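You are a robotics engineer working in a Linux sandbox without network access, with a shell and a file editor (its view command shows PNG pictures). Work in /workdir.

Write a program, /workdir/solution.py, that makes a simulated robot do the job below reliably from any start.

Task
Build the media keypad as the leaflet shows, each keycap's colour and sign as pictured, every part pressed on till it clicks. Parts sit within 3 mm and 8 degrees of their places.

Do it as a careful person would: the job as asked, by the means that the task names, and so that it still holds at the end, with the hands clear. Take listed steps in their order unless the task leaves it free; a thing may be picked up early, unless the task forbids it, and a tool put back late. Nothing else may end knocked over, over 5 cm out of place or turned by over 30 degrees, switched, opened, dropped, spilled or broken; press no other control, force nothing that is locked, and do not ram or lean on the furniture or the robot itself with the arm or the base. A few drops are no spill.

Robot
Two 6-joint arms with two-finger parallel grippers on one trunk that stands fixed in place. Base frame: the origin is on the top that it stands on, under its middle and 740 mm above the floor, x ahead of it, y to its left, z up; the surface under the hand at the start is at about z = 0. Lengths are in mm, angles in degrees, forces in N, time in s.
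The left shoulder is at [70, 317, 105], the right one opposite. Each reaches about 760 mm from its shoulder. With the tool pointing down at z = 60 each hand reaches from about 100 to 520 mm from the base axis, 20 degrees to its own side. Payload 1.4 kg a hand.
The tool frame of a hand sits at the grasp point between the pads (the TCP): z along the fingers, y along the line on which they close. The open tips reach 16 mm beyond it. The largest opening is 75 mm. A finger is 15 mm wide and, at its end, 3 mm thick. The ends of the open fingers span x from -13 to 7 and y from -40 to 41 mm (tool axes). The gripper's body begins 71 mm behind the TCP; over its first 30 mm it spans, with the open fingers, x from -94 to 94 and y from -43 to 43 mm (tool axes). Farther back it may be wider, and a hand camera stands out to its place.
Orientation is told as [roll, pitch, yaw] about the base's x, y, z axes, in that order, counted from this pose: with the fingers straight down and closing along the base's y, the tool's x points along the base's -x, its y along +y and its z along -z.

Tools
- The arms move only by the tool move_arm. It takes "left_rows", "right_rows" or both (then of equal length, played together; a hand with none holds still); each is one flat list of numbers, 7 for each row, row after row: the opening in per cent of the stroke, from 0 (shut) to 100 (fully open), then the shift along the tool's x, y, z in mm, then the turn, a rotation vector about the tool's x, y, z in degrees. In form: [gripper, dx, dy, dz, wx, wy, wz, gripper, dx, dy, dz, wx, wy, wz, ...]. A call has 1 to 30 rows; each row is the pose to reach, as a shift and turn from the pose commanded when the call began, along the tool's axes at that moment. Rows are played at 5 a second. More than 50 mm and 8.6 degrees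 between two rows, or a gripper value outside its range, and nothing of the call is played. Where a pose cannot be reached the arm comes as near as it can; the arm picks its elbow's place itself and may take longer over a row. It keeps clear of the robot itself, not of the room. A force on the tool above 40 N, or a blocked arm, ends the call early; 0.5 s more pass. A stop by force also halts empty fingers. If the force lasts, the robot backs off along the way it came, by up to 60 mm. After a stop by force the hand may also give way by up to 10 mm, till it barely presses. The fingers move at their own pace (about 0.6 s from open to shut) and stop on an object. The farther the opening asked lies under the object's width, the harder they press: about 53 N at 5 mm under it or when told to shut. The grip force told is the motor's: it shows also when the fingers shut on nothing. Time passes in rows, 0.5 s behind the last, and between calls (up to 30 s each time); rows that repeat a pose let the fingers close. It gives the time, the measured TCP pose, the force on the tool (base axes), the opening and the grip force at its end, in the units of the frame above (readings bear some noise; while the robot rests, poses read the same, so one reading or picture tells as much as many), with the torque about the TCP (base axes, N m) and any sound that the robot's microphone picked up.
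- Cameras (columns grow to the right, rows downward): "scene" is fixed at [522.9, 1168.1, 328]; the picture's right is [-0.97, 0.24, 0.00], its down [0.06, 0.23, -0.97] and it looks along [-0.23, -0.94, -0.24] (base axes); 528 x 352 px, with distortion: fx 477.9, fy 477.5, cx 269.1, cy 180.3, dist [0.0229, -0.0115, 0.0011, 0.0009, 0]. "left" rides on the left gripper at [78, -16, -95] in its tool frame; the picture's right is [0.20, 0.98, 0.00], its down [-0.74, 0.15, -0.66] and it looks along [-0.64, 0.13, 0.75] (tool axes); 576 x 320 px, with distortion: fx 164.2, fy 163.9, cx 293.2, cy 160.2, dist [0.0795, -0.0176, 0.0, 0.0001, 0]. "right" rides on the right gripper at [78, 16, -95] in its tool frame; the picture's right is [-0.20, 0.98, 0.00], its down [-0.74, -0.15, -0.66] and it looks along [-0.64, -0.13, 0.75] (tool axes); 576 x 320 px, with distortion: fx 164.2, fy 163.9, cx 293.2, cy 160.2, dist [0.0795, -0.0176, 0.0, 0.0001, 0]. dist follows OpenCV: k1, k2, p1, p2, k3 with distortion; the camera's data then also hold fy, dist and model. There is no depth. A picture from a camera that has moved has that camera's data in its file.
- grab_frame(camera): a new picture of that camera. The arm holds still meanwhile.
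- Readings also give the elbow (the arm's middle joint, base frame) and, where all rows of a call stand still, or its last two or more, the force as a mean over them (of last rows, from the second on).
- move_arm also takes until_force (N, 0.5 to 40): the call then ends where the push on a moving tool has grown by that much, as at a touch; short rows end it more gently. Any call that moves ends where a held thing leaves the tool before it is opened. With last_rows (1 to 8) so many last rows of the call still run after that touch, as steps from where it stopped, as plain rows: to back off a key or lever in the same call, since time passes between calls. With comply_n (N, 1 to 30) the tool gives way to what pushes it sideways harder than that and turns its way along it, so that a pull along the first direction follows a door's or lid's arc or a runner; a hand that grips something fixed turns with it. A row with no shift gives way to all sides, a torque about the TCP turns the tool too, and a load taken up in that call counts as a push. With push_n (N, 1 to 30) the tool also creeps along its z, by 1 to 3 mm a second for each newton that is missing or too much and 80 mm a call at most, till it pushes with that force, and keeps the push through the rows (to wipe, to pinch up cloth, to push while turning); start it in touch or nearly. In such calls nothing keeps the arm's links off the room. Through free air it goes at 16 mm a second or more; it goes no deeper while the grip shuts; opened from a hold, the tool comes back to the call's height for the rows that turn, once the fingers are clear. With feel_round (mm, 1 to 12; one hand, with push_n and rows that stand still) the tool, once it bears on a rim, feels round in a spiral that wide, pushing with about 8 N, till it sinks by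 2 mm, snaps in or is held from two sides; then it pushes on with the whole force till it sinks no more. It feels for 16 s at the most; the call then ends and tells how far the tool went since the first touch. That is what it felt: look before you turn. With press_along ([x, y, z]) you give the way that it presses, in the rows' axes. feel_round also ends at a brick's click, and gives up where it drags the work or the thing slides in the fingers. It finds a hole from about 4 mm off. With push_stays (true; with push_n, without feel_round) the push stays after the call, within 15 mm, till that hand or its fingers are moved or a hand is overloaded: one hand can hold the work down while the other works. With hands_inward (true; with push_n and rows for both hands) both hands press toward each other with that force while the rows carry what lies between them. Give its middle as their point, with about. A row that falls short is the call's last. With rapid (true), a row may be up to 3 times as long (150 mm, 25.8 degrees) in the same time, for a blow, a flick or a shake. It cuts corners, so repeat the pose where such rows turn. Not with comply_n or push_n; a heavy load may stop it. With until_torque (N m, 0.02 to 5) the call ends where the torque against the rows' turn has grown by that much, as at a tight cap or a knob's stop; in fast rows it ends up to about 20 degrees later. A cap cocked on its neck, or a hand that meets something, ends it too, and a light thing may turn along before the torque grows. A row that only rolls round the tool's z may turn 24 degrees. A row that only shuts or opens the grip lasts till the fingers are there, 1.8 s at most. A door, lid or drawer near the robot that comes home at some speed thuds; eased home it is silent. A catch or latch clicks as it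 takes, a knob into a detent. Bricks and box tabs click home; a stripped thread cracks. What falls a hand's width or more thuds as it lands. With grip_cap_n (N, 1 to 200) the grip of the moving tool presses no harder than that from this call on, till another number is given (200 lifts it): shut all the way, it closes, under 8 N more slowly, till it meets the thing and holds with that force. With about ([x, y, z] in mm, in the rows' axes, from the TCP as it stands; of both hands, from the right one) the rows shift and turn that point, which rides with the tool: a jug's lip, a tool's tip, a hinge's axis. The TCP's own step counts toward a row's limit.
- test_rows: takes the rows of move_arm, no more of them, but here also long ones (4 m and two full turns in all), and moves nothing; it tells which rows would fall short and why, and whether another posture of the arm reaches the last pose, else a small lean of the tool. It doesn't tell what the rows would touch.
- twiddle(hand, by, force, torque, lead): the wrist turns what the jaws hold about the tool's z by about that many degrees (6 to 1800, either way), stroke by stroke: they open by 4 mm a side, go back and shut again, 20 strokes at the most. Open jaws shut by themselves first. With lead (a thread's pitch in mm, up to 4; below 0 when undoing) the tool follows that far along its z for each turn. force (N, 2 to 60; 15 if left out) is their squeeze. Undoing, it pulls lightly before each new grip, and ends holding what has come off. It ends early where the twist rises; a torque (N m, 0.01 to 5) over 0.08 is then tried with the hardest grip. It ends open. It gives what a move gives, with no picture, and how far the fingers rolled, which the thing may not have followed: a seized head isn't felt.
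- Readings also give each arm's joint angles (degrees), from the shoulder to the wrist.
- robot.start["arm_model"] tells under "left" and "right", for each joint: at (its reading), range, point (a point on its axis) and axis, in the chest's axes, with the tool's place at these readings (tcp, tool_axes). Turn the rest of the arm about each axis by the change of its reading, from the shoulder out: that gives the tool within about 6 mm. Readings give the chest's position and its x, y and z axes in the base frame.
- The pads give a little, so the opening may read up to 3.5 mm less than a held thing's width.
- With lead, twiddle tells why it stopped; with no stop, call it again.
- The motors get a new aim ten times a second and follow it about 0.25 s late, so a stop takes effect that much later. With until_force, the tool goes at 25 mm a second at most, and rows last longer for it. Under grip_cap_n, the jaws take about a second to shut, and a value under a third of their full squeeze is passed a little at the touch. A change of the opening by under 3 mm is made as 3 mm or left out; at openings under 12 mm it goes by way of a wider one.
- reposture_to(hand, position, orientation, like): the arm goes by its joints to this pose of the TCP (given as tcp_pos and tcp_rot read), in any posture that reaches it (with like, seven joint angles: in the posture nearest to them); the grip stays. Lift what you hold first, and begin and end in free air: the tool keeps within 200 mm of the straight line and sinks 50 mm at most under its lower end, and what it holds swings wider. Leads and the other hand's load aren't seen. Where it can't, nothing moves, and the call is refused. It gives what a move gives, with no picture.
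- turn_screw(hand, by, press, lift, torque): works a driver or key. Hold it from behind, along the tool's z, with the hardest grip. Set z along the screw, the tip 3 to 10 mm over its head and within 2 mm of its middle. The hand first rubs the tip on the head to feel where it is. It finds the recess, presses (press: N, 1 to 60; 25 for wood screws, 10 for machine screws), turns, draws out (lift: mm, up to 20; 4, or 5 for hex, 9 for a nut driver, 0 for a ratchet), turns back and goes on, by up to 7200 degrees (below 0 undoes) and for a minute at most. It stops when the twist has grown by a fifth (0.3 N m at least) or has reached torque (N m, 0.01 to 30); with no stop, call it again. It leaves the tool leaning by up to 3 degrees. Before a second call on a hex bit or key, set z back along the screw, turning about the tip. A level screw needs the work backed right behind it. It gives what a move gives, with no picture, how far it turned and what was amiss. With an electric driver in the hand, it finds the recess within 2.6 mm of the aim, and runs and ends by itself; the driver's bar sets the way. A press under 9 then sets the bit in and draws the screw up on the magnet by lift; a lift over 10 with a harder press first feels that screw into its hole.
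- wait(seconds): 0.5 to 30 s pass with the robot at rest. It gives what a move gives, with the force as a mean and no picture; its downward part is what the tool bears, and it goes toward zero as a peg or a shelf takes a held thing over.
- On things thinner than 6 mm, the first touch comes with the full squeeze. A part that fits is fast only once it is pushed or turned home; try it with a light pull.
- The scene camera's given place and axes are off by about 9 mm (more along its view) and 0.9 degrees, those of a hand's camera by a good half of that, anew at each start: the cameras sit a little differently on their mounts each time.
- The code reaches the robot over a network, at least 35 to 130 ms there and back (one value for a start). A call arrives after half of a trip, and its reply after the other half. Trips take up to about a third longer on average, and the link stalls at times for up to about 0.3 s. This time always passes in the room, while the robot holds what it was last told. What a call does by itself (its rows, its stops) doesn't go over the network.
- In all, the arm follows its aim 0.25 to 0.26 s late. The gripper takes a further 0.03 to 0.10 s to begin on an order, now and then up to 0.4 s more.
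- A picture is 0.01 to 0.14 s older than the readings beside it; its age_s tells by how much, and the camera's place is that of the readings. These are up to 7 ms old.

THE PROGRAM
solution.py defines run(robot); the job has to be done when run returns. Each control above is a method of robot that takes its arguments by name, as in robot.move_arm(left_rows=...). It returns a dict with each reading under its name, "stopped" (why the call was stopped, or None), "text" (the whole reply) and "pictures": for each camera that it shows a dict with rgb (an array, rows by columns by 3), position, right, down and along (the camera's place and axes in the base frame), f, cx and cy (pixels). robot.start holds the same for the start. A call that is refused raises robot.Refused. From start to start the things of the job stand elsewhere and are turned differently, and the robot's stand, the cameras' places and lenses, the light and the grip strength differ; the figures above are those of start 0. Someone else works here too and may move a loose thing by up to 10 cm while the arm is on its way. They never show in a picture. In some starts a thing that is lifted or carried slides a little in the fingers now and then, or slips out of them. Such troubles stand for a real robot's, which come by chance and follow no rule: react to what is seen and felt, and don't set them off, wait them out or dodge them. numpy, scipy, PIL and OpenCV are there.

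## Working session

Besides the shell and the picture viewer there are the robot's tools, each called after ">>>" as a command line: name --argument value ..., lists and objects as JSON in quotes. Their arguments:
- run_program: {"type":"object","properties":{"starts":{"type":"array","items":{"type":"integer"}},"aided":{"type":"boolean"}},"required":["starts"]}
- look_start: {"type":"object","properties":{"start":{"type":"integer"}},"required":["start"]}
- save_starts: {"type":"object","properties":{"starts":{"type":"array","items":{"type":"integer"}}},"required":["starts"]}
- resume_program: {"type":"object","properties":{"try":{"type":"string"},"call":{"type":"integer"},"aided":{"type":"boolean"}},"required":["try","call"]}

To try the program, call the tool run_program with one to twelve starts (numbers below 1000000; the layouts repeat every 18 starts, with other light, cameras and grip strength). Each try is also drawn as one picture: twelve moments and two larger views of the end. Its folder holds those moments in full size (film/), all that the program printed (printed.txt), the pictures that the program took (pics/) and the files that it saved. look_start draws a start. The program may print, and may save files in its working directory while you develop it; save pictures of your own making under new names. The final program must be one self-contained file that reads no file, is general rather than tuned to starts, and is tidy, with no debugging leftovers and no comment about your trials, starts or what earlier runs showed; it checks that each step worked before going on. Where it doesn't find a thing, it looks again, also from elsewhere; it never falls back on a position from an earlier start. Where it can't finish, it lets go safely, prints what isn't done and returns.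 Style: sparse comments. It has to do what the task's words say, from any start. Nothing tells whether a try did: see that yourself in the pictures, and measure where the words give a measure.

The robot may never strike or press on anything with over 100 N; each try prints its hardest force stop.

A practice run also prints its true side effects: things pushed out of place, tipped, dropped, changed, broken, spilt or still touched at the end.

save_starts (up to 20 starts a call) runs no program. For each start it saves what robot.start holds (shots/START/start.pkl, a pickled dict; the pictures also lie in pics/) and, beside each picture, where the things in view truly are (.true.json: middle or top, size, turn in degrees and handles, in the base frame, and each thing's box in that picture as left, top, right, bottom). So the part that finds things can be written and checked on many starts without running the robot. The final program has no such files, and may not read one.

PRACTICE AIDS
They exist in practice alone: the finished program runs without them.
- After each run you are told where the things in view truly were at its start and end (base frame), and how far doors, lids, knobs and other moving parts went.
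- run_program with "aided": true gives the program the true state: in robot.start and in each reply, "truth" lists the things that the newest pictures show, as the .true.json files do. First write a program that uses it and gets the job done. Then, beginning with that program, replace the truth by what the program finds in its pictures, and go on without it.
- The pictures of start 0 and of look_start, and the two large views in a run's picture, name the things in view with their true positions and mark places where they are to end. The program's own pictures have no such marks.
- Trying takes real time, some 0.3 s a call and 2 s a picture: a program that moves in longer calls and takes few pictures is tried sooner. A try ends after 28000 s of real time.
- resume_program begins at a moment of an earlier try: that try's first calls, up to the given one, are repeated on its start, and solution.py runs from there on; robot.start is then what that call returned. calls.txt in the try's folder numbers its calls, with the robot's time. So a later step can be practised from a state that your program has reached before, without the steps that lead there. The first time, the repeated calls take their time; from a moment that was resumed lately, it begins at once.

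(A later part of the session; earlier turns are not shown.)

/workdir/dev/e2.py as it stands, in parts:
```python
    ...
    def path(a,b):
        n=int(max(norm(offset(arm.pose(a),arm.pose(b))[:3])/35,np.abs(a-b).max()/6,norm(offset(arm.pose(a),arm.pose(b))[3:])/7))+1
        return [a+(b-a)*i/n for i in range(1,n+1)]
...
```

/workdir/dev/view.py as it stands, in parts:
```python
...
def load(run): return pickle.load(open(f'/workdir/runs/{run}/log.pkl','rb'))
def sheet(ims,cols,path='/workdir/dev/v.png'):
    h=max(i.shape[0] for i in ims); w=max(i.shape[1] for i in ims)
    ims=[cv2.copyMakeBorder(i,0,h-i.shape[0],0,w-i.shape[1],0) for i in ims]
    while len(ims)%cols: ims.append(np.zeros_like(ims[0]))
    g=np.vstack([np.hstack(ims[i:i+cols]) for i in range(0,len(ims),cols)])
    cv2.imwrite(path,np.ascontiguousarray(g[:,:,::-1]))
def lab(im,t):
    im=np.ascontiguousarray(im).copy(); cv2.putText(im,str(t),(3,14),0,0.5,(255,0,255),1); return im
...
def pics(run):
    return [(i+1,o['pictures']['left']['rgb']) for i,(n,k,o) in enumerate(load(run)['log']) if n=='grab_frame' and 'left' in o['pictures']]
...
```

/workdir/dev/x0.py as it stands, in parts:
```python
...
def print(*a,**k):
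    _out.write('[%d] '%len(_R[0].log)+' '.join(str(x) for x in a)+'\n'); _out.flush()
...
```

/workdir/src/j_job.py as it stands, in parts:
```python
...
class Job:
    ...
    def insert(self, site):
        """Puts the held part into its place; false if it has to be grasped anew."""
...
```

```bash
cd /workdir; cat src/j_job.py src/z_run.py; echo ------; cat dev/mk.sh dev/rec.py dev/x0.py dev/f1.py dev/o.sh dev/sub.py
```

```text
class Mishap(Exception):
    """Something did not go as planned; the step is begun anew."""


class Job:
    """Picks each part, turns it handy if need be, and presses it home."""

    def __init__(self, robot):
        self.survey = Survey(robot)
        self.hand, self.room, self.planner = self.survey.hand, self.survey.room, Planner(self.survey)

    def check(self, arrived=True):
        if self.survey.held and self.hand.width < 1.5:
            raise Mishap("it slipped out")
        if not arrived:
            raise Mishap("the arm was stopped")

    def go(self, pose, **options):
        self.check(self.hand.go([pose], **options))

    def travel(self, pose):
        load = self.survey.load
        self.check(self.room.travel(self.room.above(pose, load), load))

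    def lower(self, height, stride=4):
        """Straight up or down to a height, from where the hand stands."""
        self.go(raised(self.hand.pose, height - self.hand.pose[2, 3]), stride=stride, rest=2)

    def feel(self, height, beyond=4):
        """Goes on down till it bears on something; how far above a height that was, or None."""
        hand = self.hand
        for _ in range(5):
            left = hand.pose[2, 3] - height
            if hand.force[2] > 3.2:
                return left + 0.058 * hand.give * hand.force[2]
            if left < -beyond:
                break
            self.check(hand.sink(1.6 * hand.give if hand.blocked else max(left, 0) + 1 + 3.2 * hand.give))
        return None

    def wanted(self):
        return list({site.kind.name: site.kind for site in SITES if site not in self.survey.seated}.values())

    def refresh(self, near):
        """Finds the holder and the tray anew if they lay near a point."""
        for name in ("holder", "tray"):
            if self.room.low[name][0].gap([near]) < 110:
                self.survey.notice(self.survey.find(name), self.wanted())

    def choose(self, kind):
        """The handiest known part of a kind; looks round for one if none is known."""
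        def effort(part):
            tried = sum(norm((pose[:3, 3] - part.centre)[:2]) < 30 for pose in self.planner.failed)
            return norm(part.centre - self.room.arm.root) + 400 * tried - 300 * min(part.merit, 0.5)

        views = itertools.chain(self.survey.sweep(), self.survey.sweep(60))
        while not any(part.kind is kind for part in self.room.parts):
            self.hand.opening = 75
            view = next(views, None)
            if view is None:
                raise Stuck(f"no {kind.name} is to be seen")
            self.survey.notice(view, [kind])
        return min((part for part in self.room.parts if part.kind is kind), key=effort)

    def examine(self, view, kind, near):
        """The part of a kind nearest to a point, measured closely and with its neighbours noted, or None."""
        if self.room.low["holder"][0].gap([near]) < 45:
            self.survey.track("holder", view)
        centre = near
        for kinds, radius in ((self.wanted(), 55), ([kind], 130), (self.wanted(), 55)):
            parts = [part for part in self.survey.notice(view, kinds, centre, radius) if part.kind is kind]
            part = min(parts, key=lambda part: norm(part.centre - near), default=None)
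            if part and radius < 100 and norm(part.centre - centre) < 30:
                return part.refine()
            centre = part.centre if part and radius > 100 else centre
        return None

    def approach(self, site):
        """Brings the open fingers just over a part."""
        part, grasp, wide = self.choose(site.kind).refine(), None, False
        near = part.centre
        for _ in range(6):
            last, grasp = grasp, part and self.planner.grasp(site, part.pose, part, like=grasp)
            step = offset(grasp.pose, last.pose) if grasp and last else np.full(6, 99)
            if norm(step[:2]) < 8 and norm(step[3:]) < 15:
                return part, grasp
            if grasp:
                self.hand.opening, wide = grasp.opening, False
                self.travel(grasp.pose)
                tips = place(grasp.pose, fingers_at(grasp.opening))
                top = max([24] + [block.under(tips, 15).max() for block in self.room.blocks(near)])
                self.go(raised(grasp.pose, top + 4 - tips[:, 2].min()), rest=1)
                view = self.survey.look()
            elif not wide:
                self.hand.opening, wide = 75, True
                view = self.survey.look_at(near, 55, 0, 10, 30)
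            else:
                break
            part = self.examine(view, site.kind, near)
            near = part.centre if part else near
        if part:
            self.planner.failed.append(part.pose)
        else:
            self.room.parts = [other for other in self.room.parts if norm((other.centre - near)[:2]) > 15]
        self.refresh(near)
        raise Mishap("no way to grasp it" if part else "it is not where it was")

    def take(self, site):
        kind, hand = site.kind, self.hand
        part, grasp = self.approach(site)
        pose, goal, hand.opening = part.pose, grasp.pose, grasp.opening
        over = 2 * part.block.half[2] + 2.5 - place(goal, fingers_at(grasp.opening))[:, 2].min()
        self.go(raised(goal, over))
        hand.settle(raised(goal, over), 0.3 * grasp.spare, 2.0)
        tried = sum(norm((other[:3, 3] - goal[:3, 3])[:2]) < 20 for other in self.planner.failed)
        self.planner.failed.append(goal)
        if grasp.drop is None:
            self.lower(goal[2, 3])
            height, error = hand.pose[2, 3] - goal[2, 3] if hand.blocked else 0, 0
        else:
            self.lower(goal[2, 3] - grasp.drop - 1 - 3.2 * hand.give)
            height = self.feel(goal[2, 3] - grasp.drop)
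            height = error = -3 if height is None else height
        if height > 3.5 + 1.5 * tried:
            raise Mishap("a finger met something")
        pose = kind.sighted(pose, part.eye, part.centre, part.floor[0] + error, part.floor[1])
        goal = shift(*(pose - part.pose)[:3, 3]) @ goal
        self.lower(goal[2, 3])
        hand.settle(goal, 0.45 * grasp.spare, 0.6 if kind is SWITCH else 0.9, 5)
        hand.grip(0)
        if hand.width < 1.5:
            hand.grip(grasp.opening)
            raise Mishap("the fingers shut on nothing")
        self.planner.failed.pop()
        self.room.parts.remove(part)
        held = self.survey.held = Held(kind, grasp.held(hand.pose, pose), -2.2 < hand.width - grasp.width < 0.3)
        level_part = not part.leans and pose[2, 2] > 0.99
        model = kind.shown if level_part else kind.model
        self.measure_hold(self.survey.look(), model, (3, 0.3, 0.1, 0.3, 0.3 if level_part else 4, 0.7))
        held.sure &= not part.leans or kind is DISPLAY
        self.check(self.room.lift(self.survey.load))

    def measure_hold(self, view, model, slack):
        """Fits the held part in a view; the slack runs across, along the closing line, and down."""
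        held, axes = self.survey.held, hand_frame(view.hand[:3, 1], 0)[:3, :3]
        stiffness = np.kron(np.eye(2), axes) @ np.diag(1 / np.square(slack)) @ np.kron(np.eye(2), axes.T)
        guess = view.hand @ held.pose
        around = place(guess, held.kind.model.corners)
        fit = min((Fit(model, [view], shift(*axes[:, 0] * aside) @ guess, stiffness, ((1, 12),), guess, around)
                   for aside in (0, 2, -2)), key=lambda fit: fit.cost)
        held.pose = inverse(view.hand) @ fit.pose
        return fit, offset(fit.pose, guess)

    def set_down(self, site):
        held, hand = self.survey.held, self.hand
        pose, rest = self.planner.put_down(site, held)
        self.travel(pose)
        self.go(raised(pose, 7), stride=15)
        self.lower(pose[2, 3] - 6)
        height = self.feel(pose[2, 3])
        if height is not None and height > 6:
            self.planner.failed.append(pose)
            raise Mishap("something lies in the way")
        hand.ease()
        self.let_go(10)
        self.room.parts.append(Part(held.kind, rest))

    def let_go(self, more):
        self.survey.held = None
        self.hand.grip(self.hand.width + more)

    def see_case(self):
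        """A view in which the case has been measured; None if it had to be sought."""
        view = self.survey.look()
        if self.survey.track("case", view):
            return view
        self.survey.track("case", self.survey.find("case"))
        return None

    def insert(self, site):
        """Puts the held part into its place; false if it has to be grasped anew."""
        held, hand, places, over_it = self.survey.held, self.hand, self.survey.places, False

        def goal(height):
            return places["case"] @ raised(seat, height) @ inverse(held.pose)

        for aside in ((0, 0), (0, 0), (0.9, 0), (-0.9, 0), (0, 0.8), (0, -0.8), (1.8, 0), (-1.8, 0)):
            seat = self.planner.insertion(site, held.pose) if held.sure else None
            if seat is None:
                return False
            if not over_it:
                self.travel(goal(0))
                if self.see_case() is None:
                    continue
            self.go(goal(site.clear + 2), stride=15, rest=1)
            view = self.see_case()
            over_it = view is not None
            if not over_it:
                continue
            self.follow_hold(view)
            foot = place(held.pose, (0, 0, -held.kind.foot))
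            drift = hand.slant(place(hand.pose, foot)) * (site.entry - site.clear)
            hand.settle(shift(*drift) @ goal(site.entry) @ shift(*aside, 0), site.fine, 1.2, 8, foot)
            hand.snapped = False
            height = self.feel(goal(site.catch)[2, 3])
            height = -9 if height is None else height + site.catch
            if -2.5 < height < site.doubt and (held.kind is not SWITCH or height > 3.2):
                self.push()
                height = hand.pose[2, 3] - goal(0)[2, 3]
            if hand.snapped or -2.5 < height < 0.52 * site.entry:
                self.fasten(site)
                return True
            # A part that misses rests on the rim, which tells its height in the fingers.
            eye, centre = (hand.pose @ hand.mount)[:3, 3], held.kind.centre(hand.pose @ held.pose)
            error = 0.7 * np.clip(height - site.entry, -2.5, 2.5) * (abs(height - site.entry) < 4)
            held.pose = inverse(hand.pose) @ shift(*(centre - eye) * error / (eye - centre)[2]) @ hand.pose @ held.pose
            self.lower(goal(site.clear + 2)[2, 3], 6)
        return False

    def follow_hold(self, view):
        """Checks that the part still sits in the fingers as it did."""
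        held = self.survey.held
        before = held.pose
        _, step = self.measure_hold(view, held.kind.shown, (3, 0.2, 0.1, 0.3, 0.3, 0.5))
        if norm(step[:3]) < 0.7:
            held.pose = before

    def push(self):
        for force in (20, 30):
            if not self.hand.snapped:
                self.check(self.hand.stay(7, push_n=force))
        self.hand.ease()

    def fasten(self, site):
        """Lets go of a part in its place, and presses it with shut fingers if it has not clicked yet."""
        hand, kind = self.hand, site.kind
        hand.ease()
        self.let_go(7)
        top = self.survey.places["case"] @ site.pose @ shift(0, 0, kind.high[2] - 0.8 * (kind is SWITCH))
        if not hand.snapped:
            closing = unit(hand.pose[:3, 1] * (1, 1, 0))
            poses = [shift(*top[:3, 3]) @ hand_frame(closing, pitch) @ shift(-1.85, 0, -16.8) for pitch in PITCHES[:5]]
            pose = next((pose for pose in poses if self.room.reaches(pose)), poses[0])
            self.lower(pose[2, 3] + 7, 8)
            hand.grip(0)
            over = shift(*hand.slant(top[:3, 3]) * -3) @ raised(pose, 1.5)
            hand.settle(over, 1.2, 1.8)
            height = self.feel(pose[2, 3] + 1.5)
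            if height is not None and height < 3:
                self.push()
            if not hand.snapped and not -2 < hand.pose[2, 3] - pose[2, 3] < 1.3:
                self.survey.dropped = True
                self.room.parts.append(Part(kind, self.survey.places["case"] @ site.pose))
                raise Mishap("it did not go home")
        self.survey.seated.append(site)
        self.survey.dropped = False
        self.survey.probes["case"] = case_probes(min(len(self.survey.seated), 6))
        self.survey.set("case", self.survey.places["case"])
        self.room.lift()

    def recover(self):
        held = self.survey.held
        if held and self.hand.width < 1.5:
            self.survey.held, self.survey.dropped = None, True
            self.room.parts.append(Part(held.kind, held.kind.settled(self.hand.pose @ held.pose)[0]))
        self.room.lift(self.survey.load)

    def mount(self, site):
        for _ in range(16):
            try:
                if self.survey.held is None:
                    self.take(site)
                if self.insert(site):
                    return
                self.set_down(site)
            except Mishap as mishap:
                print(f"{site.name}: {mishap}; trying again")
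                self.recover()
        raise Stuck(f"the {site.name} could not be fitted")

    def withdraw(self):
        """Puts down what is held and leaves the hand clear."""
        try:
            if self.survey.held:
                self.set_down(SITES[len(self.survey.seated)])
        except (Mishap, Stuck):
            self.let_go(10)
        self.room.lift()
        self.hand.go([raised(self.hand.pose, 40)])

    def work(self):
        try:
            self.survey.begin()
            for site in SITES:
                self.mount(site)
        except Stuck as stuck:
            print(f"Stopped: {stuck}.")
        self.withdraw()
        missing = [site.name for site in SITES if site not in self.survey.seated]
        print("Not fitted: " + ", ".join(missing) if missing else "The keypad is built.")


def run(robot):
    Job(robot).work()
------
#!/bin/bash
cd /workdir; cat src/[a-y]_*.py dev/rec.py dev/x0.py dev/$1.py > solution.py; python -c "compile(open('solution.py').read(),'s','exec')"
import pickle as _pk, time as _tm
np.set_printoptions(precision=2,suppress=True,linewidth=190)
class Rec:
    def __init__(s,robot):
        s._r=robot; s.start=robot.start; s.Refused=robot.Refused; s.log=[]; s.notes=[]
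    def __getattr__(s,name):
        f=getattr(s._r,name)
        def call(**kw):
            o=f(**kw); s.log.append((name,kw,o)); return o
        return call
    def note(s,*a): s.notes.append((len(s.log),)+a)
    def save(s): _pk.dump(dict(start=s.start,log=s.log,notes=s.notes),open('log.pkl','wb'))
def read_pose(r): return frame(Rotation.from_euler('xyz',r['left_tcp_rot'],degrees=True).as_matrix()@np.diag([-1.,1,-1]),r['left_tcp_pos'])
_out=open('out.txt','w'); _t0=_tm.process_time(); _R=[None]
def print(*a,**k):
    _out.write('[%d] '%len(_R[0].log)+' '.join(str(x) for x in a)+'\n'); _out.flush()
def show(fit,k=3,i=0):
    p=fit.patches[i]; m,w,dr,_,_=p.compare(fit.pose)
    im=np.hstack([p.rgb,dr*(0.3+0.7*w[...,None]),128+2*m*w[...,None]]).clip(0,255).astype(np.uint8)
    return cv2.resize(im[::-1,::-1],None,fx=k,fy=k,interpolation=cv2.INTER_NEAREST)
def keep(tag,fit): _R[0].note('fit',tag,show(fit,1))
def after(cls,name):
    def deco(f):
        old=getattr(cls,name)
        def new(s,*a,**k):
            r=old(s,*a,**k); f(s,r,*a,**k); return r
        setattr(cls,name,new)
    return deco
def A(v,n=1): return '['+' '.join('%.*f'%(n,x) for x in v)+']'
def tell(near,r=35):
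    for n,k,o in _R[0].log[::-1]:
        if n=='grab_frame':
            return ' '.join('%s%s y%d t%d;'%(t['name'][:6],A(t['centre'],0),t['yaw'],t['tilt']) for t in o.get('truth',[]) if norm(np.array(t['centre'][:2])-near[:2])<r and t['name'] not in('keypad case','switch holder','keycap tray'))
@after(Gauge,'taught')
def _(s,r,name,h,v,f): print('learn',name,'mis %.0f surprise %.1f'%(f.misfit,r[1])); keep(name,f)
@after(Survey,'begin')
def _(s,r): print('survey',{n:A([*p[:2,3],heading(p[:3,0])],0) for n,p in s.places.items()},[(p.kind.name[:3],A(p.centre[:2],0),round(float(p.merit),1)) for p in s.room.parts],'cpu %d'%(_tm.process_time()-_t0))
@after(Survey,'find')
def _(s,r,name): print('found',name,A([*s.places[name][:2,3],heading(s.places[name][:3,0])],0))
_track=Survey.track
def track(s,name,view):
    old=s.places[name]; r=_track(s,name,view)
    print('   track',name,(A(offset(s.places[name],old)[[0,1,2,5]])+' mis %.0f'%s.tracked.misfit) if r else 'FAILED')
    if r: keep(name,s.tracked)
    return r
Survey.track=track
@after(Job,'examine')
def _(s,p,view,kind,near):
    if p: keep('part',p.found)
    print('  examine',p and '%s y%d t%d m%.2f fl%s lean%d moved %.1f'%(A(p.centre),heading(p.pose[:3,0]),angle(p.pose[:3,2],Z),p.merit,p.floor,p.leans,norm(p.centre-near)),tell(near,25))
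@after(Job,'approach')
def _(s,r,site): g=r[1]; print('  grasp c%.1f p%d sk%d o%.0f cov%d drop %s'%(g.cost,g.pitch,g.skew,g.opening,g.cover(),g.drop and round(g.drop,1)),'r%d'%norm((g.pose[:3,3]-s.room.arm.root)[:2]))
@after(Job,'feel')
def _(s,r,*a):
    if not s.survey.held or norm((s.hand.pose-s.survey.places['case'])[:2,3])>60: print('  feel',r and round(r,1),'F%.0f'%s.hand.force[2])
@after(Job,'measure_hold')
def _(s,r,view,model,slack):
    f,d=r; R=view.hand[:3,:3]; keep('hold',f); print('   hold step',A(R.T@d[:3]),A(R.T@d[3:]),'at',A(s.survey.held.pose[:3,3]),'mis %.0f w %.1f'%(f.misfit,s.hand.width),'sure',s.survey.held.sure)
@after(Planner,'put_down')
def _(s,r,site,held): print('  put down at',A(r[1][:2,3],0),'tilt hand %d part %d'%(angle(r[0][:3,2],-Z),angle((r[0]@held.pose)[:3,2],Z)))
_send=Hand.send
def send(s,*a,**k):
    r=_send(s,*a,**k); rp=s.reply
    if rp.get('stopped') or rp.get('heard'): print('   !!',rp.get('stopped'),rp.get('heard'),'F',A(s.force),'w',s.width)
    if k.get('push_n'): where(s,'push %s'%k['push_n'])
    return r
def where(s,tag):
    J=_R[0].job; site=SITES[min(len(J.survey.seated),len(SITES)-1)]
    if 'case' in J.survey.places:
        T=inverse(J.survey.places['case']@site.pose)@s.pose; h=J.survey.held
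        if norm(T[:2,3])<15: print('    ',tag,('part '+A(place(T@h.pose,(0,0,-h.kind.foot))+Z*h.kind.foot)+' t%.0f'%angle((T@h.pose)[:3,2],Z)) if h else 'tip '+A(place(T,(1.85,0,16.8))-Z*site.kind.high[2]),'F%.0f'%s.force[2])
Hand.send=send
after(Hand,'settle')(lambda s,r,*a: where(s,'settled' if r else 'unsettled'))
after(Hand,'sink')(lambda s,r,*a: where(s,'sink'))
after(Hand,'ease')(lambda s,r,*a: where(s,'eased'))
_mount=Job.mount
def mount(s,site): print('==',site.name,'t %.0f cpu %d'%(s.hand.reply.get('time',0),_tm.process_time()-_t0)); _mount(s,site)
Job.mount=mount
def run(robot):
    robot=_R[0]=Rec(robot)
    try:
        robot.job=Job(robot); work(robot.job)
    except BaseException:
        import traceback; print(traceback.format_exc()[-900:] if len(robot.log)<=LIMIT else 'LIMIT')
    robot.save()
_look=Survey.look
def look(s):
    h=s.hand; bal=h.balance; v=_look(s)
    _R[0].note('state',dict(gauge=(h.gauge.state.copy(),h.gauge.spread.copy(),dict(h.gauge.marks)),mount=h.mount,q=h.q,side=h.side,width=h.width,balance=bal,
        seated=[x.name for x in s.seated],places=dict(s.places),parts=[(p.kind.name,p.pose) for p in s.room.parts],held=s.held and (s.held.kind.name,s.held.pose)))
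    return v
Survey.look=look
_send2=Hand.send
def send(s,*a,**k):
    if len(_R[0].log)>LIMIT: raise KeyboardInterrupt
    return _send2(s,*a,**k)
Hand.send=send; LIMIT=900
def work(job): job.work()
#!/bin/bash
# o.sh RUN [from] [to] : log lines between calls
awk -F'[][]' -v a=${2:-16} -v b=${3:-9999} '$2>=a && $2<=b' /workdir/runs/$1/out.txt | grep -v "${V:-track\|hold step\|eased}" | cut -c1-${W:-135}
def sub(f,a,b):
    f='/workdir/'+f; s=open(f).read(); assert s.count(a)==1,(f,s.count(a),a); open(f,'w').write(s.replace(a,b))
def between(f,a,b,new):
    f='/workdir/'+f; s=open(f).read(); assert s.count(a)==1,(f,s.count(a),a); i=s.index(a); j=s.index(b,i+1) if b else len(s); open(f,'w').write(s[:i]+new+s[j:])
```

```bash
cd /workdir; dev/o.sh 023_start108 16 700 | head -330
```

```text
[16] found tray [165 132 53]
[16] survey {'case': '[357 351 -32]', 'holder': '[498 474 -133]', 'tray': '[165 132 53]', 'leaflet': '[486 25 -135]'} [('pur', '[130 13
[16] == switch 1 t 37 cpu 20
[19]   examine [482.2 358.6 8.1] y71 t2 m0.77 fl(0, False) lean0 moved 2.2 key sw[478 353 8] y-20 t0;
[19]   grasp c0.5 p0 sk0 o25 cov27 drop 5.5 r427
[23]   feel -0.1 F4
[35]      settled part [0.6 0.2 7.8] t0 F0
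[36]      sink part [0.7 0.2 6.5] t0 F8
[41]      settled part [0.3 0.5 9.0] t0 F-1
[42]      sink part [-0.7 0.1 1.2] t1 F5
[48]      settled tip [0.7 0.6 4.1] F-1
[49]      sink tip [0.2 0.2 1.2] F4
[49]   feel 0.8 F4
[50]    !! None snap F [0.8 -0.9 14.7] w 0.0
[50]      push 20 tip [-0.3 0.9 -0.9] F15
[53] == switch 2 t 100 cpu 24
[56]   examine [495.4 568.6 8.2] y11 t1 m0.65 fl(0, False) lean0 moved 3.3 key sw[492 561 8] y102 t0;
[60]   examine [494.9 568.9 8.2] y14 t0 m0.75 fl(0, False) lean0 moved 0.6 key sw[492 561 8] y102 t0;
[60]   grasp c9.8 p-7 sk10 o25 cov31 drop 2.5 r508
[65]   feel 2.3 F7
[79]      settled part [0.7 0.5 8.1] t0 F1
[80]      sink part [0.2 0.5 5.7] t1 F6
[88]      settled part [0.1 0.3 8.5] t0 F-0
[89]      sink part [0.1 0.2 5.5] t1 F5
[93]      settled part [-0.4 0.6 8.6] t0 F0
[94]      sink part [-0.4 1.3 3.7] t1 F3
[95]      sink part [-0.3 1.3 3.3] t1 F4
[96]      push 20 part [-0.8 2.8 1.3] t1 F15
[97]      push 30 part [-2.4 1.6 -0.7] t1 F25
[105]      settled tip [0.3 -0.0 2.9] F1
[106]      sink tip [-0.1 -0.3 1.0] F5
[106]   feel 0.6 F5
[107]    !! None snap F [0.1 -1.4 14.7] w 0.0
[107]      push 20 tip [0.0 0.3 -1.0] F15
[110] == switch 3 t 178 cpu 34
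[114]   examine [545.9 393.4 8.1] y15 t1 m0.85 fl(0, False) lean0 moved 45.7 key sw[571 353 8] y78 t0;
[118]   examine [546.0 393.9 8.3] y13 t3 m0.70 fl(0, False) lean0 moved 0.6 key sw[542 387 8] y105 t0;
[118]   grasp c7.5 p14 sk0 o25 cov21 drop 4.0 r495
[122]   feel 0.7 F4
[137]      settled part [0.9 0.6 8.9] t0 F0
[138]      sink part [0.6 0.0 6.2] t1 F7
[142]      settled part [0.6 0.6 9.5] t0 F0
[143]      sink part [-0.6 -0.3 0.4] t2 F4
[150]      settled tip [0.3 1.0 4.6] F-1
[151]      sink tip [-0.2 0.4 0.2] F4
[151]   feel -0.2 F4
[152]    !! None snap F [1.3 -1.1 14.6] w 0.0
[152]      push 20 tip [-0.5 1.5 -1.9] F15
[155] == switch 4 t 240 cpu 40
[159]   examine [607.9 444.3 8.5] y42 t2 m0.81 fl(0, False) lean0 moved 89.3 key sw[571 353 8] y78 t0;
[164]   examine [607.5 441.0 8.0] y41 t0 m0.83 fl(0, False) lean0 moved 3.4 key sw[605 435 8] y-139 t0;
[164]   grasp c8.4 p-34 sk0 o25 cov31 drop 3.8 r563
[168]   feel 6.7 F9
[168] switch 4: a finger met something; trying again
[173]   examine [525.9 596.1 8.2] y52 t0 m0.79 fl(0, False) lean0 moved 2.7 key sw[525 589 8] y51 t0;
[173]   grasp c8.6 p-7 sk9 o25 cov31 drop 2.4 r548
[175]   feel 2.2 F6
[190]      settled part [0.7 0.8 8.2] t1 F0
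[191]      sink part [0.2 0.6 5.2] t1 F6
[198]      settled part [0.2 0.7 9.4] t1 F-1
[199]      sink part [0.0 0.6 5.7] t2 F7
[204]      settled part [0.0 0.1 8.5] t0 F-1
[205]      sink part [-0.4 0.4 6.2] t1 F6
[209]      settled part [1.5 0.5 9.1] t0 F1
[210]      sink part [1.7 0.8 7.4] t1 F9
[215]      settled part [0.7 1.1 8.4] t1 F-1
[216]      sink part [0.6 0.9 4.9] t0 F5
[220]      settled part [1.3 -0.1 8.4] t0 F-0
[221]      sink part [-0.1 -1.3 1.5] t2 F4
[228]      settled tip [0.9 0.2 3.3] F0
[229]      sink tip [-0.0 -0.2 0.4] F3
[229]   feel -0.2 F3
[230]    !! None snap F [0.9 -1.2 15.1] w 0.0
[230]      push 20 tip [-0.1 0.3 -1.9] F15
[234] == switch 5 t 348 cpu 51
[237]   examine [607.3 442.2 8.1] y42 t0 m0.82 fl(0, False) lean0 moved 1.2 key sw[605 435 8] y-139 t0;
[237]   grasp c9.4 p-7 sk9 o25 cov32 drop 2.4 r561
[240]   feel 1.3 F4
[252]      settled part [0.8 0.4 7.8] t0 F-0
[253]      sink part [0.3 0.5 5.8] t1 F5
[258]      settled part [0.4 0.6 8.9] t0 F-0
[259]      sink part [0.1 0.2 5.3] t2 F7
[263]      settled part [-0.4 0.3 8.6] t0 F-1
[264]      sink part [-0.1 0.3 6.1] t1 F7
[270]      settled part [1.3 0.2 9.3] t0 F-1
[271]      sink part [1.6 0.2 7.6] t1 F9
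[278]      settled part [0.9 1.8 9.6] t0 F0
[279]      sink part [0.1 0.8 4.8] t1 F6
[284]      settled part [0.5 -0.4 8.4] t0 F-0
[285]      sink part [-0.2 -1.3 2.1] t2 F4
[291]      settled tip [0.1 0.1 3.7] F-0
[292]      sink tip [-0.7 -0.3 0.9] F3
[292]   feel 0.3 F3
[293]    !! None snap F [1.4 -1.0 14.5] w 0.0
[293]      push 20 tip [-0.1 0.1 -1.1] F14
[297] == switch 6 t 430 cpu 56
[318]   examine [573.8 359.3 8.4] y-10 t1 m0.71 fl(0, False) lean0 moved 2.0 key sw[571 353 8] y78 t0;
[318]   grasp c8.0 p21 sk0 o25 cov18 drop 4.1 r517
[323]   feel 0.7 F7
[328]   put down at [369 217] tilt hand 21 part 1
[331]   feel 1.1 F9
[337]   examine [368.8 215.4 8.1] y74 t0 m0.72 fl(0, False) lean0 moved 1.7 key sw[364 211 8] y72 t0;
[337]   grasp c0.4 p0 sk0 o25 cov28 drop 5.4 r322
[339]   feel -0.8 F4
[353]      settled part [1.0 0.7 8.0] t0 F1
[354]      sink part [0.6 0.2 0.7] t2 F3
[360]      settled tip [1.6 0.8 3.7] F0
[361]      sink tip [1.4 0.2 1.2] F3
[361]   feel 0.6 F3
[362]    !! None snap F [1.0 -1.2 14.5] w 0.0
[362]      push 20 tip [1.0 1.1 -1.0] F14
[365] == blue keycap t 524 cpu 68
[369]   examine [159.2 168.9 8.9] y-126 t1 m0.81 fl(4.0, False) lean0 moved 1.3 blue k[154 168 9] y-128 t0;
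[370]   grasp c0.7 p-7 sk0 o27 cov26 drop 0.5 r165
[372]   feel -0.1 F6
[381]      settled part [1.1 1.3 11.8] t0 F1
[382]      sink part [-0.2 -0.5 -0.1] t3 F4
[383]    !! None snap F [3.3 -2.2 13.8] w 16.9
[383]      push 20 part [0.3 0.9 -2.4] t2 F14
[388] == green keycap t 557 cpu 72
[392]   examine [227.1 178.1 9.1] y-127 t1 m0.60 fl(4.0, False) lean0 moved 3.4 green [221 176 9] y-128 t0;
[393]   grasp c0.5 p0 sk0 o27 cov24 drop 1.3 r206
[396]   feel -0.3 F6
[408]      settled part [1.5 1.1 11.5] t0 F1
[409]      sink part [-0.3 -0.0 2.0] t2 F5
[410]    !! None snap F [0.6 -0.9 14.1] w 16.9
[410]      push 20 part [-0.7 0.7 -0.2] t2 F14
[415] == purple keycap t 594 cpu 76
[427]   examine [129.7 130.0 8.8] y-125 t1 m0.89 fl(4.0, False) lean0 moved 1.4 purple[124 130 9] y-128 t0;
[428]   grasp c0.4 p0 sk0 o27 cov25 drop 0.9 r184
[431]   feel 0.1 F5
[441]      settled part [1.8 1.1 10.4] t0 F-1
[442]      sink part [-0.2 -0.2 0.8] t2 F3
[443]      sink part [-0.3 -0.0 0.5] t2 F4
[444]    !! None snap F [1.6 -1.0 14.7] w 16.9
[444]      push 20 part [-0.5 1.1 -1.7] t2 F15
[448] == yellow keycap t 638 cpu 79
[453]   examine [167.9 101.4 8.8] y-126 t0 m0.85 fl(4.0, False) lean0 moved 0.6 yellow[162 100 9] y-128 t0;
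[454]   grasp c0.5 p0 sk0 o27 cov22 drop 0.9 r226
[456]   feel 0.2 F6
[466]      settled part [1.4 1.6 10.5] t1 F0
[467]      sink part [-0.1 0.3 1.4] t3 F5
[468]    !! None snap F [1.0 -1.1 14.8] w 16.9
[468]      push 20 part [0.2 0.7 -0.8] t3 F15
[473] == red keycap t 670 cpu 82
[477]   examine [189.0 207.5 8.9] y-126 t1 m0.77 fl(4.0, False) lean0 moved 0.9 red ke[183 206 9] y-128 t0;
[478]   grasp c0.4 p0 sk0 o27 cov24 drop 0.8 r158
[480]   feel -0.5 F5
[491]      settled part [1.9 0.7 11.3] t0 F0
[492]      sink part [-0.2 -0.6 1.0] t3 F4
[493]    !! None snap F [1.2 -0.6 14.9] w 16.9
[493]      push 20 part [0.1 0.1 -1.6] t3 F15
[498] == white keycap t 704 cpu 85
[502]   examine [196.0 141.8 9.1] y-125 t1 m0.17 fl(4.0, False) lean0 moved 85.8 
[507]   examine [198.5 139.9 8.6] y-126 t2 m0.50 fl(4.0, False) lean0 moved 3.2 white [192 138 9] y-128 t0;
[508]   grasp c0.4 p0 sk0 o27 cov23 drop 0.9 r212
[510]   feel -0.0 F4
[519]      settled part [1.4 0.6 11.6] t0 F-1
[520]      sink part [-0.3 0.0 1.3] t2 F6
[521]    !! None snap F [0.3 -0.7 15.3] w 16.9
[521]      push 20 part [0.3 0.7 -0.7] t2 F15
[525] == display t 742 cpu 90
[528]   examine [378.5 459.5 10.4] y68 t87 m0.72 fl(0, False) lean0 moved 2.8 displa[374 455 10] y66 t90;
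[528]   grasp c9.7 p45 sk0 o43 cov105 drop 5.8 r350
[531]   feel 2.6 F8
[539]   put down at [322 484] tilt hand 34 part 15
[542]   feel 2.8 F5
[549]   examine [317.2 480.4 6.6] y-142 t22 m0.73 fl(0, False) lean0 moved 6.1 displa[314 474 6] y-144 t25;
[549]   grasp c1.1 p7 sk0 o43 cov102 drop 5.3 r314
[551]   feel 1.1 F8
[555]   put down at [323 484] tilt hand 0 part 20
[558]   feel -0.6 F7
[565]   examine [322.2 482.9 6.0] y-54 t26 m0.43 fl(0, False) lean0 moved 0.5 displa[319 477 6] y-56 t25;
[565]   grasp c0.8 p14 sk0 o43 cov100 drop 4.2 r319
[567]   feel 0.7 F7
[586]      unsettled part [0.6 0.9 11.7] t1 F1
[587]      sink part [-0.1 -0.5 7.8] t2 F5
[588]      push 20 part [1.5 -0.7 6.5] t1 F14
[589]    !! None snap F [3.0 6.1 22.1] w 33.0
[589]      push 30 part [1.8 -2.7 -1.6] t1 F22
[594] == knob t 846 cpu 101
[598]   examine [118.7 76.7 11.6] y-7 t0 m0.77 fl(4.0, False) lean0 moved 1.8 copper[113 76 12] y-128 t0;
[598]   grasp c0.7 p0 sk0 o31 cov138 drop 3.3 r231
[600]   feel 0.7 F7
[615]      settled part [0.6 0.1 12.7] t1 F-1
[616]      sink part [-0.1 -0.0 -1.1] t2 F2
[617]      sink part [-0.5 -0.2 -1.5] t2 F5
[618]    !! None snap F [1.8 0.1 14.5] w 20.8
[618]      push 20 part [0.3 0.4 -3.7] t1 F15
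[624] The keypad is built.
```

```bash
cd /workdir; cat dev/lib.py | head -80; cat dev/view.py | head -60; python - <<'E'
import json,glob
for s in list(range(18)):
    seen={}
    for f in glob.glob(f'shots/{s}/pics/*.true.json'):
        t=json.load(open(f))
        t=t if isinstance(t,list) else t.get('things',t)
        for x in t:
            if not any(k in x['name'] for k in ('keycap','switch','display','knob','case')): seen[x['name']]=x
    print(s,[(n[:14],[round(v) for v in (x.get('centre') or x.get('top'))],round(x.get('yaw',0))) for n,x in seen.items()])
E
```

```text
import os; os.environ["OPENBLAS_NUM_THREADS"]="1"
import sys,pickle,time
sys.path.insert(0,'/workdir/dev')
import view as V
for f in ('a_geom','b_models','c_fit','d_arm','d_view','e_hand','f_kinds','f_things','g_room','h_survey','i_plan','j_job'): exec(open(f'/workdir/src/{f}.py').read(),globals())
np.set_printoptions(precision=2,suppress=True,linewidth=170)
cv2.setNumThreads(1)
_l={}

class PView:
    def __init__(s,pic,pose=None):
        k=(pic['f'],pic['cx']); 
        if k not in _l: _l[k]=Lens(pic)
        s.lens=_l[k]; s.rgb=pic['rgb'].astype(np.float32)
        s.pose=frame(squared(np.c_[pic['right'],pic['down'],pic['along']]),pic['position']) if pose is None else pose
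        s.valid=np.ones(s.lens.shape,np.float32); s.ground=s.valid.copy(); s.light=1.0
    def pixels(s,P): return s.lens.project(place(inverse(s.pose),P))
def toolT(r): return frame(Rotation.from_euler('xyz',r['left_tcp_rot'],degrees=True).as_matrix()@np.diag([-1.,1,-1]),r['left_tcp_pos'])
def show(fit,k=4,i=0):
    p=fit.patches[i]; m,w,dr,_,_=p.compare(fit.pose)
    im=np.hstack([p.rgb,dr*(0.3+0.7*w[...,None]),128+2*m*w[...,None]]).clip(0,255).astype(np.uint8)
    return cv2.resize(im[::-1,::-1],None,fx=k,fy=k,interpolation=cv2.INTER_NEAREST)
def calibrate(build,g,groups,poses,free,rounds=5,soft=30,sig=1.0,rot=0.05,every=3,P0=None):
    """groups: list of lists of views sharing one pose; build(g) or build(g,view)"""
    g=np.array(g,float); g0=g.copy(); poses=list(poses); n=len(free); P0=P0 or list(poses)
    B=(lambda g,k:build(g,k)) if build.__code__.co_argcount==2 else (lambda g,k:build(g))
    for it in range(rounds):
        S=np.eye(n)/sig**2; b=(g0-g)[free]/sig**2; tot=0; back=[]
        for k,vs in enumerate(groups):
            H=np.zeros((n+6,n+6)); r=np.zeros(n+6)
            for v in vs:
                m=B(g,v); ms=[]
                for j in free:
                    gg=g.copy(); gg[j]+=0.1; ms.append(B(gg,v))
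                p=Patch(v,m,poses[k],7); e,w,_,_,cl=p.compare(poses[k]); use=(w>0)&(cl<0.995)
                J=[]
                for mm in ms:
                    p.model=mm; J.append((e-p.compare(poses[k])[0])[use]/0.1)
                p.model=m
                for j in range(6):
                    h=0.1 if j<3 else 0.1*57/m.radius
                    J.append((e-p.compare(nudge(poses[k],np.eye(6)[j]*h))[0])[use]/h)
                J=np.stack(J,-1); er=(e[use]**2).sum(1)/soft**2; W=1/(1+er)/NOISE**2
                JW=(J*W[:,None,None]).reshape(-1,n+6); H+=JW.T@J.reshape(-1,n+6); r+=JW.T@e[use].ravel(); tot+=np.log1p(er).sum()
            K=np.diag([.05]*3+[rot]*3); r[n:]+=K@offset(P0[k],poses[k])
            Hi=np.linalg.inv(H[n:,n:]+K); S+=H[:n,:n]-H[:n,n:]@Hi@H[n:,:n]; b+=r[:n]-H[:n,n:]@Hi@r[n:]; back.append((Hi,H[n:,:n],r[n:]))
        d=np.linalg.solve(S+0.5*np.eye(n),b)*1.3; g[free]+=d
        poses=[nudge(T,Hi@(1.3*r-Hc@d)) for T,(Hi,Hc,r) in zip(poses,back)]
        if it%every==0 or it==rounds-1: print(it,round(tot),g,flush=True)
    print('sd',np.sqrt(np.diag(np.linalg.inv(S))))
    return g,poses
def wire(v,m,T,k=4):
    im=cv2.resize(v.rgb.astype(np.uint8),None,fx=k,fy=k,interpolation=cv2.INTER_CUBIC)
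    for p in m.pieces:
        u=(v.pixels(place(T,p.points))+.5)*k-.5
        for a,b in p.edges: cv2.line(im,tuple(u[a].astype(int)),tuple(u[b].astype(int)),(255,0,0) if p.paints[0]!='mask' else (0,0,255))
    return im[::-1,::-1]
exec(open('/workdir/dev/rec.py').read())
LAY=pickle.load(open('/workdir/dev/layouts.pkl','rb'))
def tr(s,name,z=0): return [shift(o[1],o[2],z)@spin(0,0,o[4]) for o in LAY[s%18] if o[0]==name]
DOWN=spin(0,180,0); BIG=((8,6),(4,6),(2,5),(1,8))
class Replay:
    """walks a log, keeping a Hand's state"""
    def __init__(s,run):
        s.D=V.load(run); s.start=s.D['start']; s.h=Hand(s); s.i=0; s.tags={n[0]:n[1:] for n in s.D['notes']}
    def grab_frame(s,camera): return s.D['log'][s.i][2]
    def __iter__(s):
        for s.i,(n,k,o) in enumerate(s.D['log']):
            if n=='grab_frame':
                if 'left' in o['pictures']: yield s.i+1,s.tags.get(s.i+1,(None,))[0]
            elif 'left_tcp_pos' in o: s.h.note(o,s.h.q)
def repose(h,v):
    v.hand=h.gauge.hand(v.q,v.side); v.pose=v.hand@h.mount; return v
import glob
def TL(s):
    return LAY[s%18]
def surveyed(run):
    """Survey with all logged views; gauge learnt from case and holder; M maps truth to gauge frame"""
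    R=Replay(run); s=int(run.split('start')[1]); S=Survey(R); R.h=S.hand; S.truth={}; S.calls=[]
    for n,t in (('case','keypad case'),('holder','switch holder')): S.set(n,(tr(s,t) or [S.seek(n,[S.scene])])[0] if n=='case' else HOLD(s,R),50)
import sys,pickle,cv2,numpy as np
def load(run): return pickle.load(open(f'/workdir/runs/{run}/log.pkl','rb'))
def sheet(ims,cols,path='/workdir/dev/v.png'):
    h=max(i.shape[0] for i in ims); w=max(i.shape[1] for i in ims)
    ims=[cv2.copyMakeBorder(i,0,h-i.shape[0],0,w-i.shape[1],0) for i in ims]
    while len(ims)%cols: ims.append(np.zeros_like(ims[0]))
    g=np.vstack([np.hstack(ims[i:i+cols]) for i in range(0,len(ims),cols)])
    cv2.imwrite(path,np.ascontiguousarray(g[:,:,::-1]))
def lab(im,t):
    im=np.ascontiguousarray(im).copy(); cv2.putText(im,str(t),(3,14),0,0.5,(255,0,255),1); return im
def zoom(im,x,y,w,h,k):
    return cv2.warpAffine(im,np.array([[k,0,-(x-w/2)*k],[0,k,-(y-h/2)*k]],float),(int(w*k),int(h*k)),flags=cv2.INTER_CUBIC)
if __name__=='__main__':
    L=load(sys.argv[1])['log']
    idx=[int(a) for a in sys.argv[2:]] or range(len(L))
    sheet([lab(L[i]['pic']['rgb'][::-1,::-1],f"{i} {L[i]['tag']}") for i in idx],3)
def proj(pic,P):
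    P=np.atleast_2d(P)-pic['position']; z=P@pic['along']; x=P@pic['right']/z; y=P@pic['down']/z
    k1,k2,p1,p2,k3=pic['dist']; r=x*x+y*y; m=1+k1*r+k2*r*r
    return np.c_[pic['cx']+pic['f']*(x*m+2*p1*x*y+p2*(r+2*x*x)),pic['cy']+pic['fy']*(y*m+p1*(r+2*y*y)+2*p2*x*y)]
def pics(run):
    return [(i+1,o['pictures']['left']['rgb']) for i,(n,k,o) in enumerate(load(run)['log']) if n=='grab_frame' and 'left' in o['pictures']]
def crops(run,calls,cols=4,w=110,h=90,k=4,dy=0,dx=0):
    P=dict(pics(run)); sheet([lab(zoom(np.ascontiguousarray(P[c][::-1,::-1]),283+dx,185+dy,w,h,k),c) for c in calls],cols)
0 []
1 []
2 [('keypad leaflet', [458, 100, 133], -126)]
3 []
4 []
5 [('keypad leaflet', [490, 58, 133], -124)]
6 [('keypad leaflet', [458, 34, 133], -142)]
7 []
8 [('keypad leaflet', [484, 58, 133], -140)]
9 []
10 [('keypad leaflet', [462, 0, 133], -137)]
11 []
12 [('keypad leaflet', [455, 65, 133], -127)]
13 []
14 []
15 [('keypad leaflet', [488, 28, 133], -132)]
16 []
17 []
```

```bash
cd /workdir; sed -n 80,140p dev/lib.py; python - <<'E'
import pickle,glob,sys
sys.path.insert(0,'dev')
import view as V
L=pickle.load(open('dev/layouts.pkl','rb'))
for s in range(18):
    print(s,[(o[0][:12],)+tuple(o[1:5]) for o in L[s] if not any(k in o[0] for k in ('keycap','switch','display','knob','case'))])
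for r in ('108','111','113','120'):
    D=V.load('023_start'+r); seen={}
    for i,(n,k,o) in enumerate(D['log']):
        for t in o.get('truth',[]) if n=='grab_frame' else []:
            if not any(k in t['name'] for k in ('keycap','switch','display','knob','case')):
                key=([round(v) for v in (t.get('centre') or t.get('top'))],round(t.get('yaw',0)))
                if seen.get(t['name'])!=key: print(r,i+1,t['name'],key,t.get('size'))
                seen[t['name']]=key
E
```

```text
    for n,t in (('case','keypad case'),('holder','switch holder')): S.set(n,(tr(s,t) or [S.seek(n,[S.scene])])[0] if n=='case' else HOLD(s,R),50)
    for c,tag in R:
        v=S.look(); v.call=c; k=len(S.views)
        for t in R.D['log'][c-1][2].get('truth',[]):
            if k<14: S.truth.setdefault(t['name'],{})[tuple(np.round(np.array(t['centre'])/12))]=t
        if k<=4: S.measure('case',case_model(),CASE_HEIGHT,v)
        elif k<=7:
            if 'holder' not in S.gauge.marks:
                p=S.places['holder']; S.set('holder',p if abs(wrap(heading(p[:3,0])+135))<90 else p@spin(0,0,180))
            S.measure('holder',holder_model(),12,v)
    for v in S.views: S.hand.locate(v)
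    S.M=level(S.gauge.mark('case')@inverse(tr(s,'keypad case',CASE_HEIGHT)[0]),0); S.s=s; S.run=run
    S.truth={k:list(v.values()) for k,v in S.truth.items()}
    return S
RUNS=[d.split('/')[-1] for d in sorted(glob.glob('/workdir/runs/01[67]_*'))]

def HOLD(s,R):
    for n,k,o in R.D['log']:
        for t in o.get('truth',[]):
            if t['name']=='switch holder': return shift(*t['centre'][:2],0)@spin(0,0,t['yaw'])
class Halt(BaseException): pass
def rerun(run,upto):
    """runs the try's own program against its log, up to a call; gives its namespace and job"""
    D=V.load(run); ns={}; cwd=os.getcwd(); os.makedirs('/tmp/rr',exist_ok=True); os.chdir('/tmp/rr')
    exec(open(f'/workdir/runs/{run}/solution.py').read(),ns)
    class Fake:
        start=D['start']; Refused=Exception; i=0
        def __getattr__(s,name):
            def call(**k):
                if Fake.i>=upto: raise Halt
                Fake.i+=1; assert D['log'][Fake.i-1][0]==name,(Fake.i,name); return D['log'][Fake.i-1][2]
            return call
    try: ns['run'](Fake())
    except Halt: pass
    os.chdir(cwd); return ns,ns['_R'][0].job
def state(run,call,D=None):
    """the job as it stood at a picture, with today's code"""
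    R=Replay.__new__(Replay); R.D=D or V.load(run); R.start=R.D['start']; J=Job(R); S=J.survey
    st=[n[2] for n in R.D['notes'] if n[1]=='state' and n[0]==call][0]; h=S.hand
    h.gauge.state,h.gauge.spread,h.gauge.marks=st['gauge']; h.mount=st['mount']; h.q,h.side,h.width=st['q'],st['side'],st['width']; h.balance=st['balance']
    S.seated=SITES[:0]+[s for s in SITES if s.name in st['seated']]; S.probes['case']=case_probes(min(len(S.seated),6)); S.green=st.get('green',S.green)
    for n,p in st['places'].items(): S.set(n,p)
    K={k.name:k for k in KINDS}
    S.room.parts=[Part(K[n],p) for n,p in st['parts']]
    if st['held']: S.held=Held(K[st['held'][0]],st['held'][1])
    R.i=call-1; v=S.look(); v.truth=R.D['log'][call-1][2].get('truth',[]); return J,v
0 []
1 []
2 [('keypad leafl', 458.0, 100.0, 133.0, -126.0)]
3 []
4 []
5 [('keypad leafl', 490.0, 58.0, 133.0, -124.0)]
6 [('keypad leafl', 458.0, 34.0, 133.0, -142.0)]
7 []
8 [('keypad leafl', 484.0, 58.0, 133.0, -140.0)]
9 []
10 [('keypad leafl', 462.0, 0.0, 133.0, -137.0)]
11 []
12 [('keypad leafl', 455.0, 65.0, 133.0, -127.0)]
13 []
14 []
15 [('keypad leafl', 488.0, 28.0, 133.0, -132.0)]
16 []
17 []
108 307 keypad leaflet ([527, 55, 133], -131) [420.0, 193.0, 265.0]
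111 2 keypad leaflet ([488, 116, 133], -136) [420.0, 193.0, 265.0]
111 286 keypad leaflet ([487, 114, 133], -136) [420.0, 193.0, 265.0]
111 333 yellow polishing cloth ([766, 380, 18], 0) None
120 2 keypad leaflet ([455, 65, 133], -127) [420.0, 193.0, 265.0]
120 618 keypad leaflet ([462, 45, 133], -131) [420.0, 193.0, 265.0]
```

```bash
cd /workdir/dev; cat > t50.py <<'E'
from lib import *
ims=[]
for r in ('023_start111','023_start120'):
    D=V.load(r)
    ims.append(V.lab(D['start']['pictures']['scene']['rgb'],r))
    P=dict(V.pics(r)); print([c for c in P if c<20])
    for c in (2,4,8,16,10): ims.append(V.lab(cv2.resize(P[c][::-1,::-1],(528,293)),c))
V.sheet(ims,3)
E
python t50.py
```

```text
[2, 4, 6, 8, 10, 12, 14, 16, 19]
[2, 4, 6, 8, 10, 12, 14, 16, 19]
```

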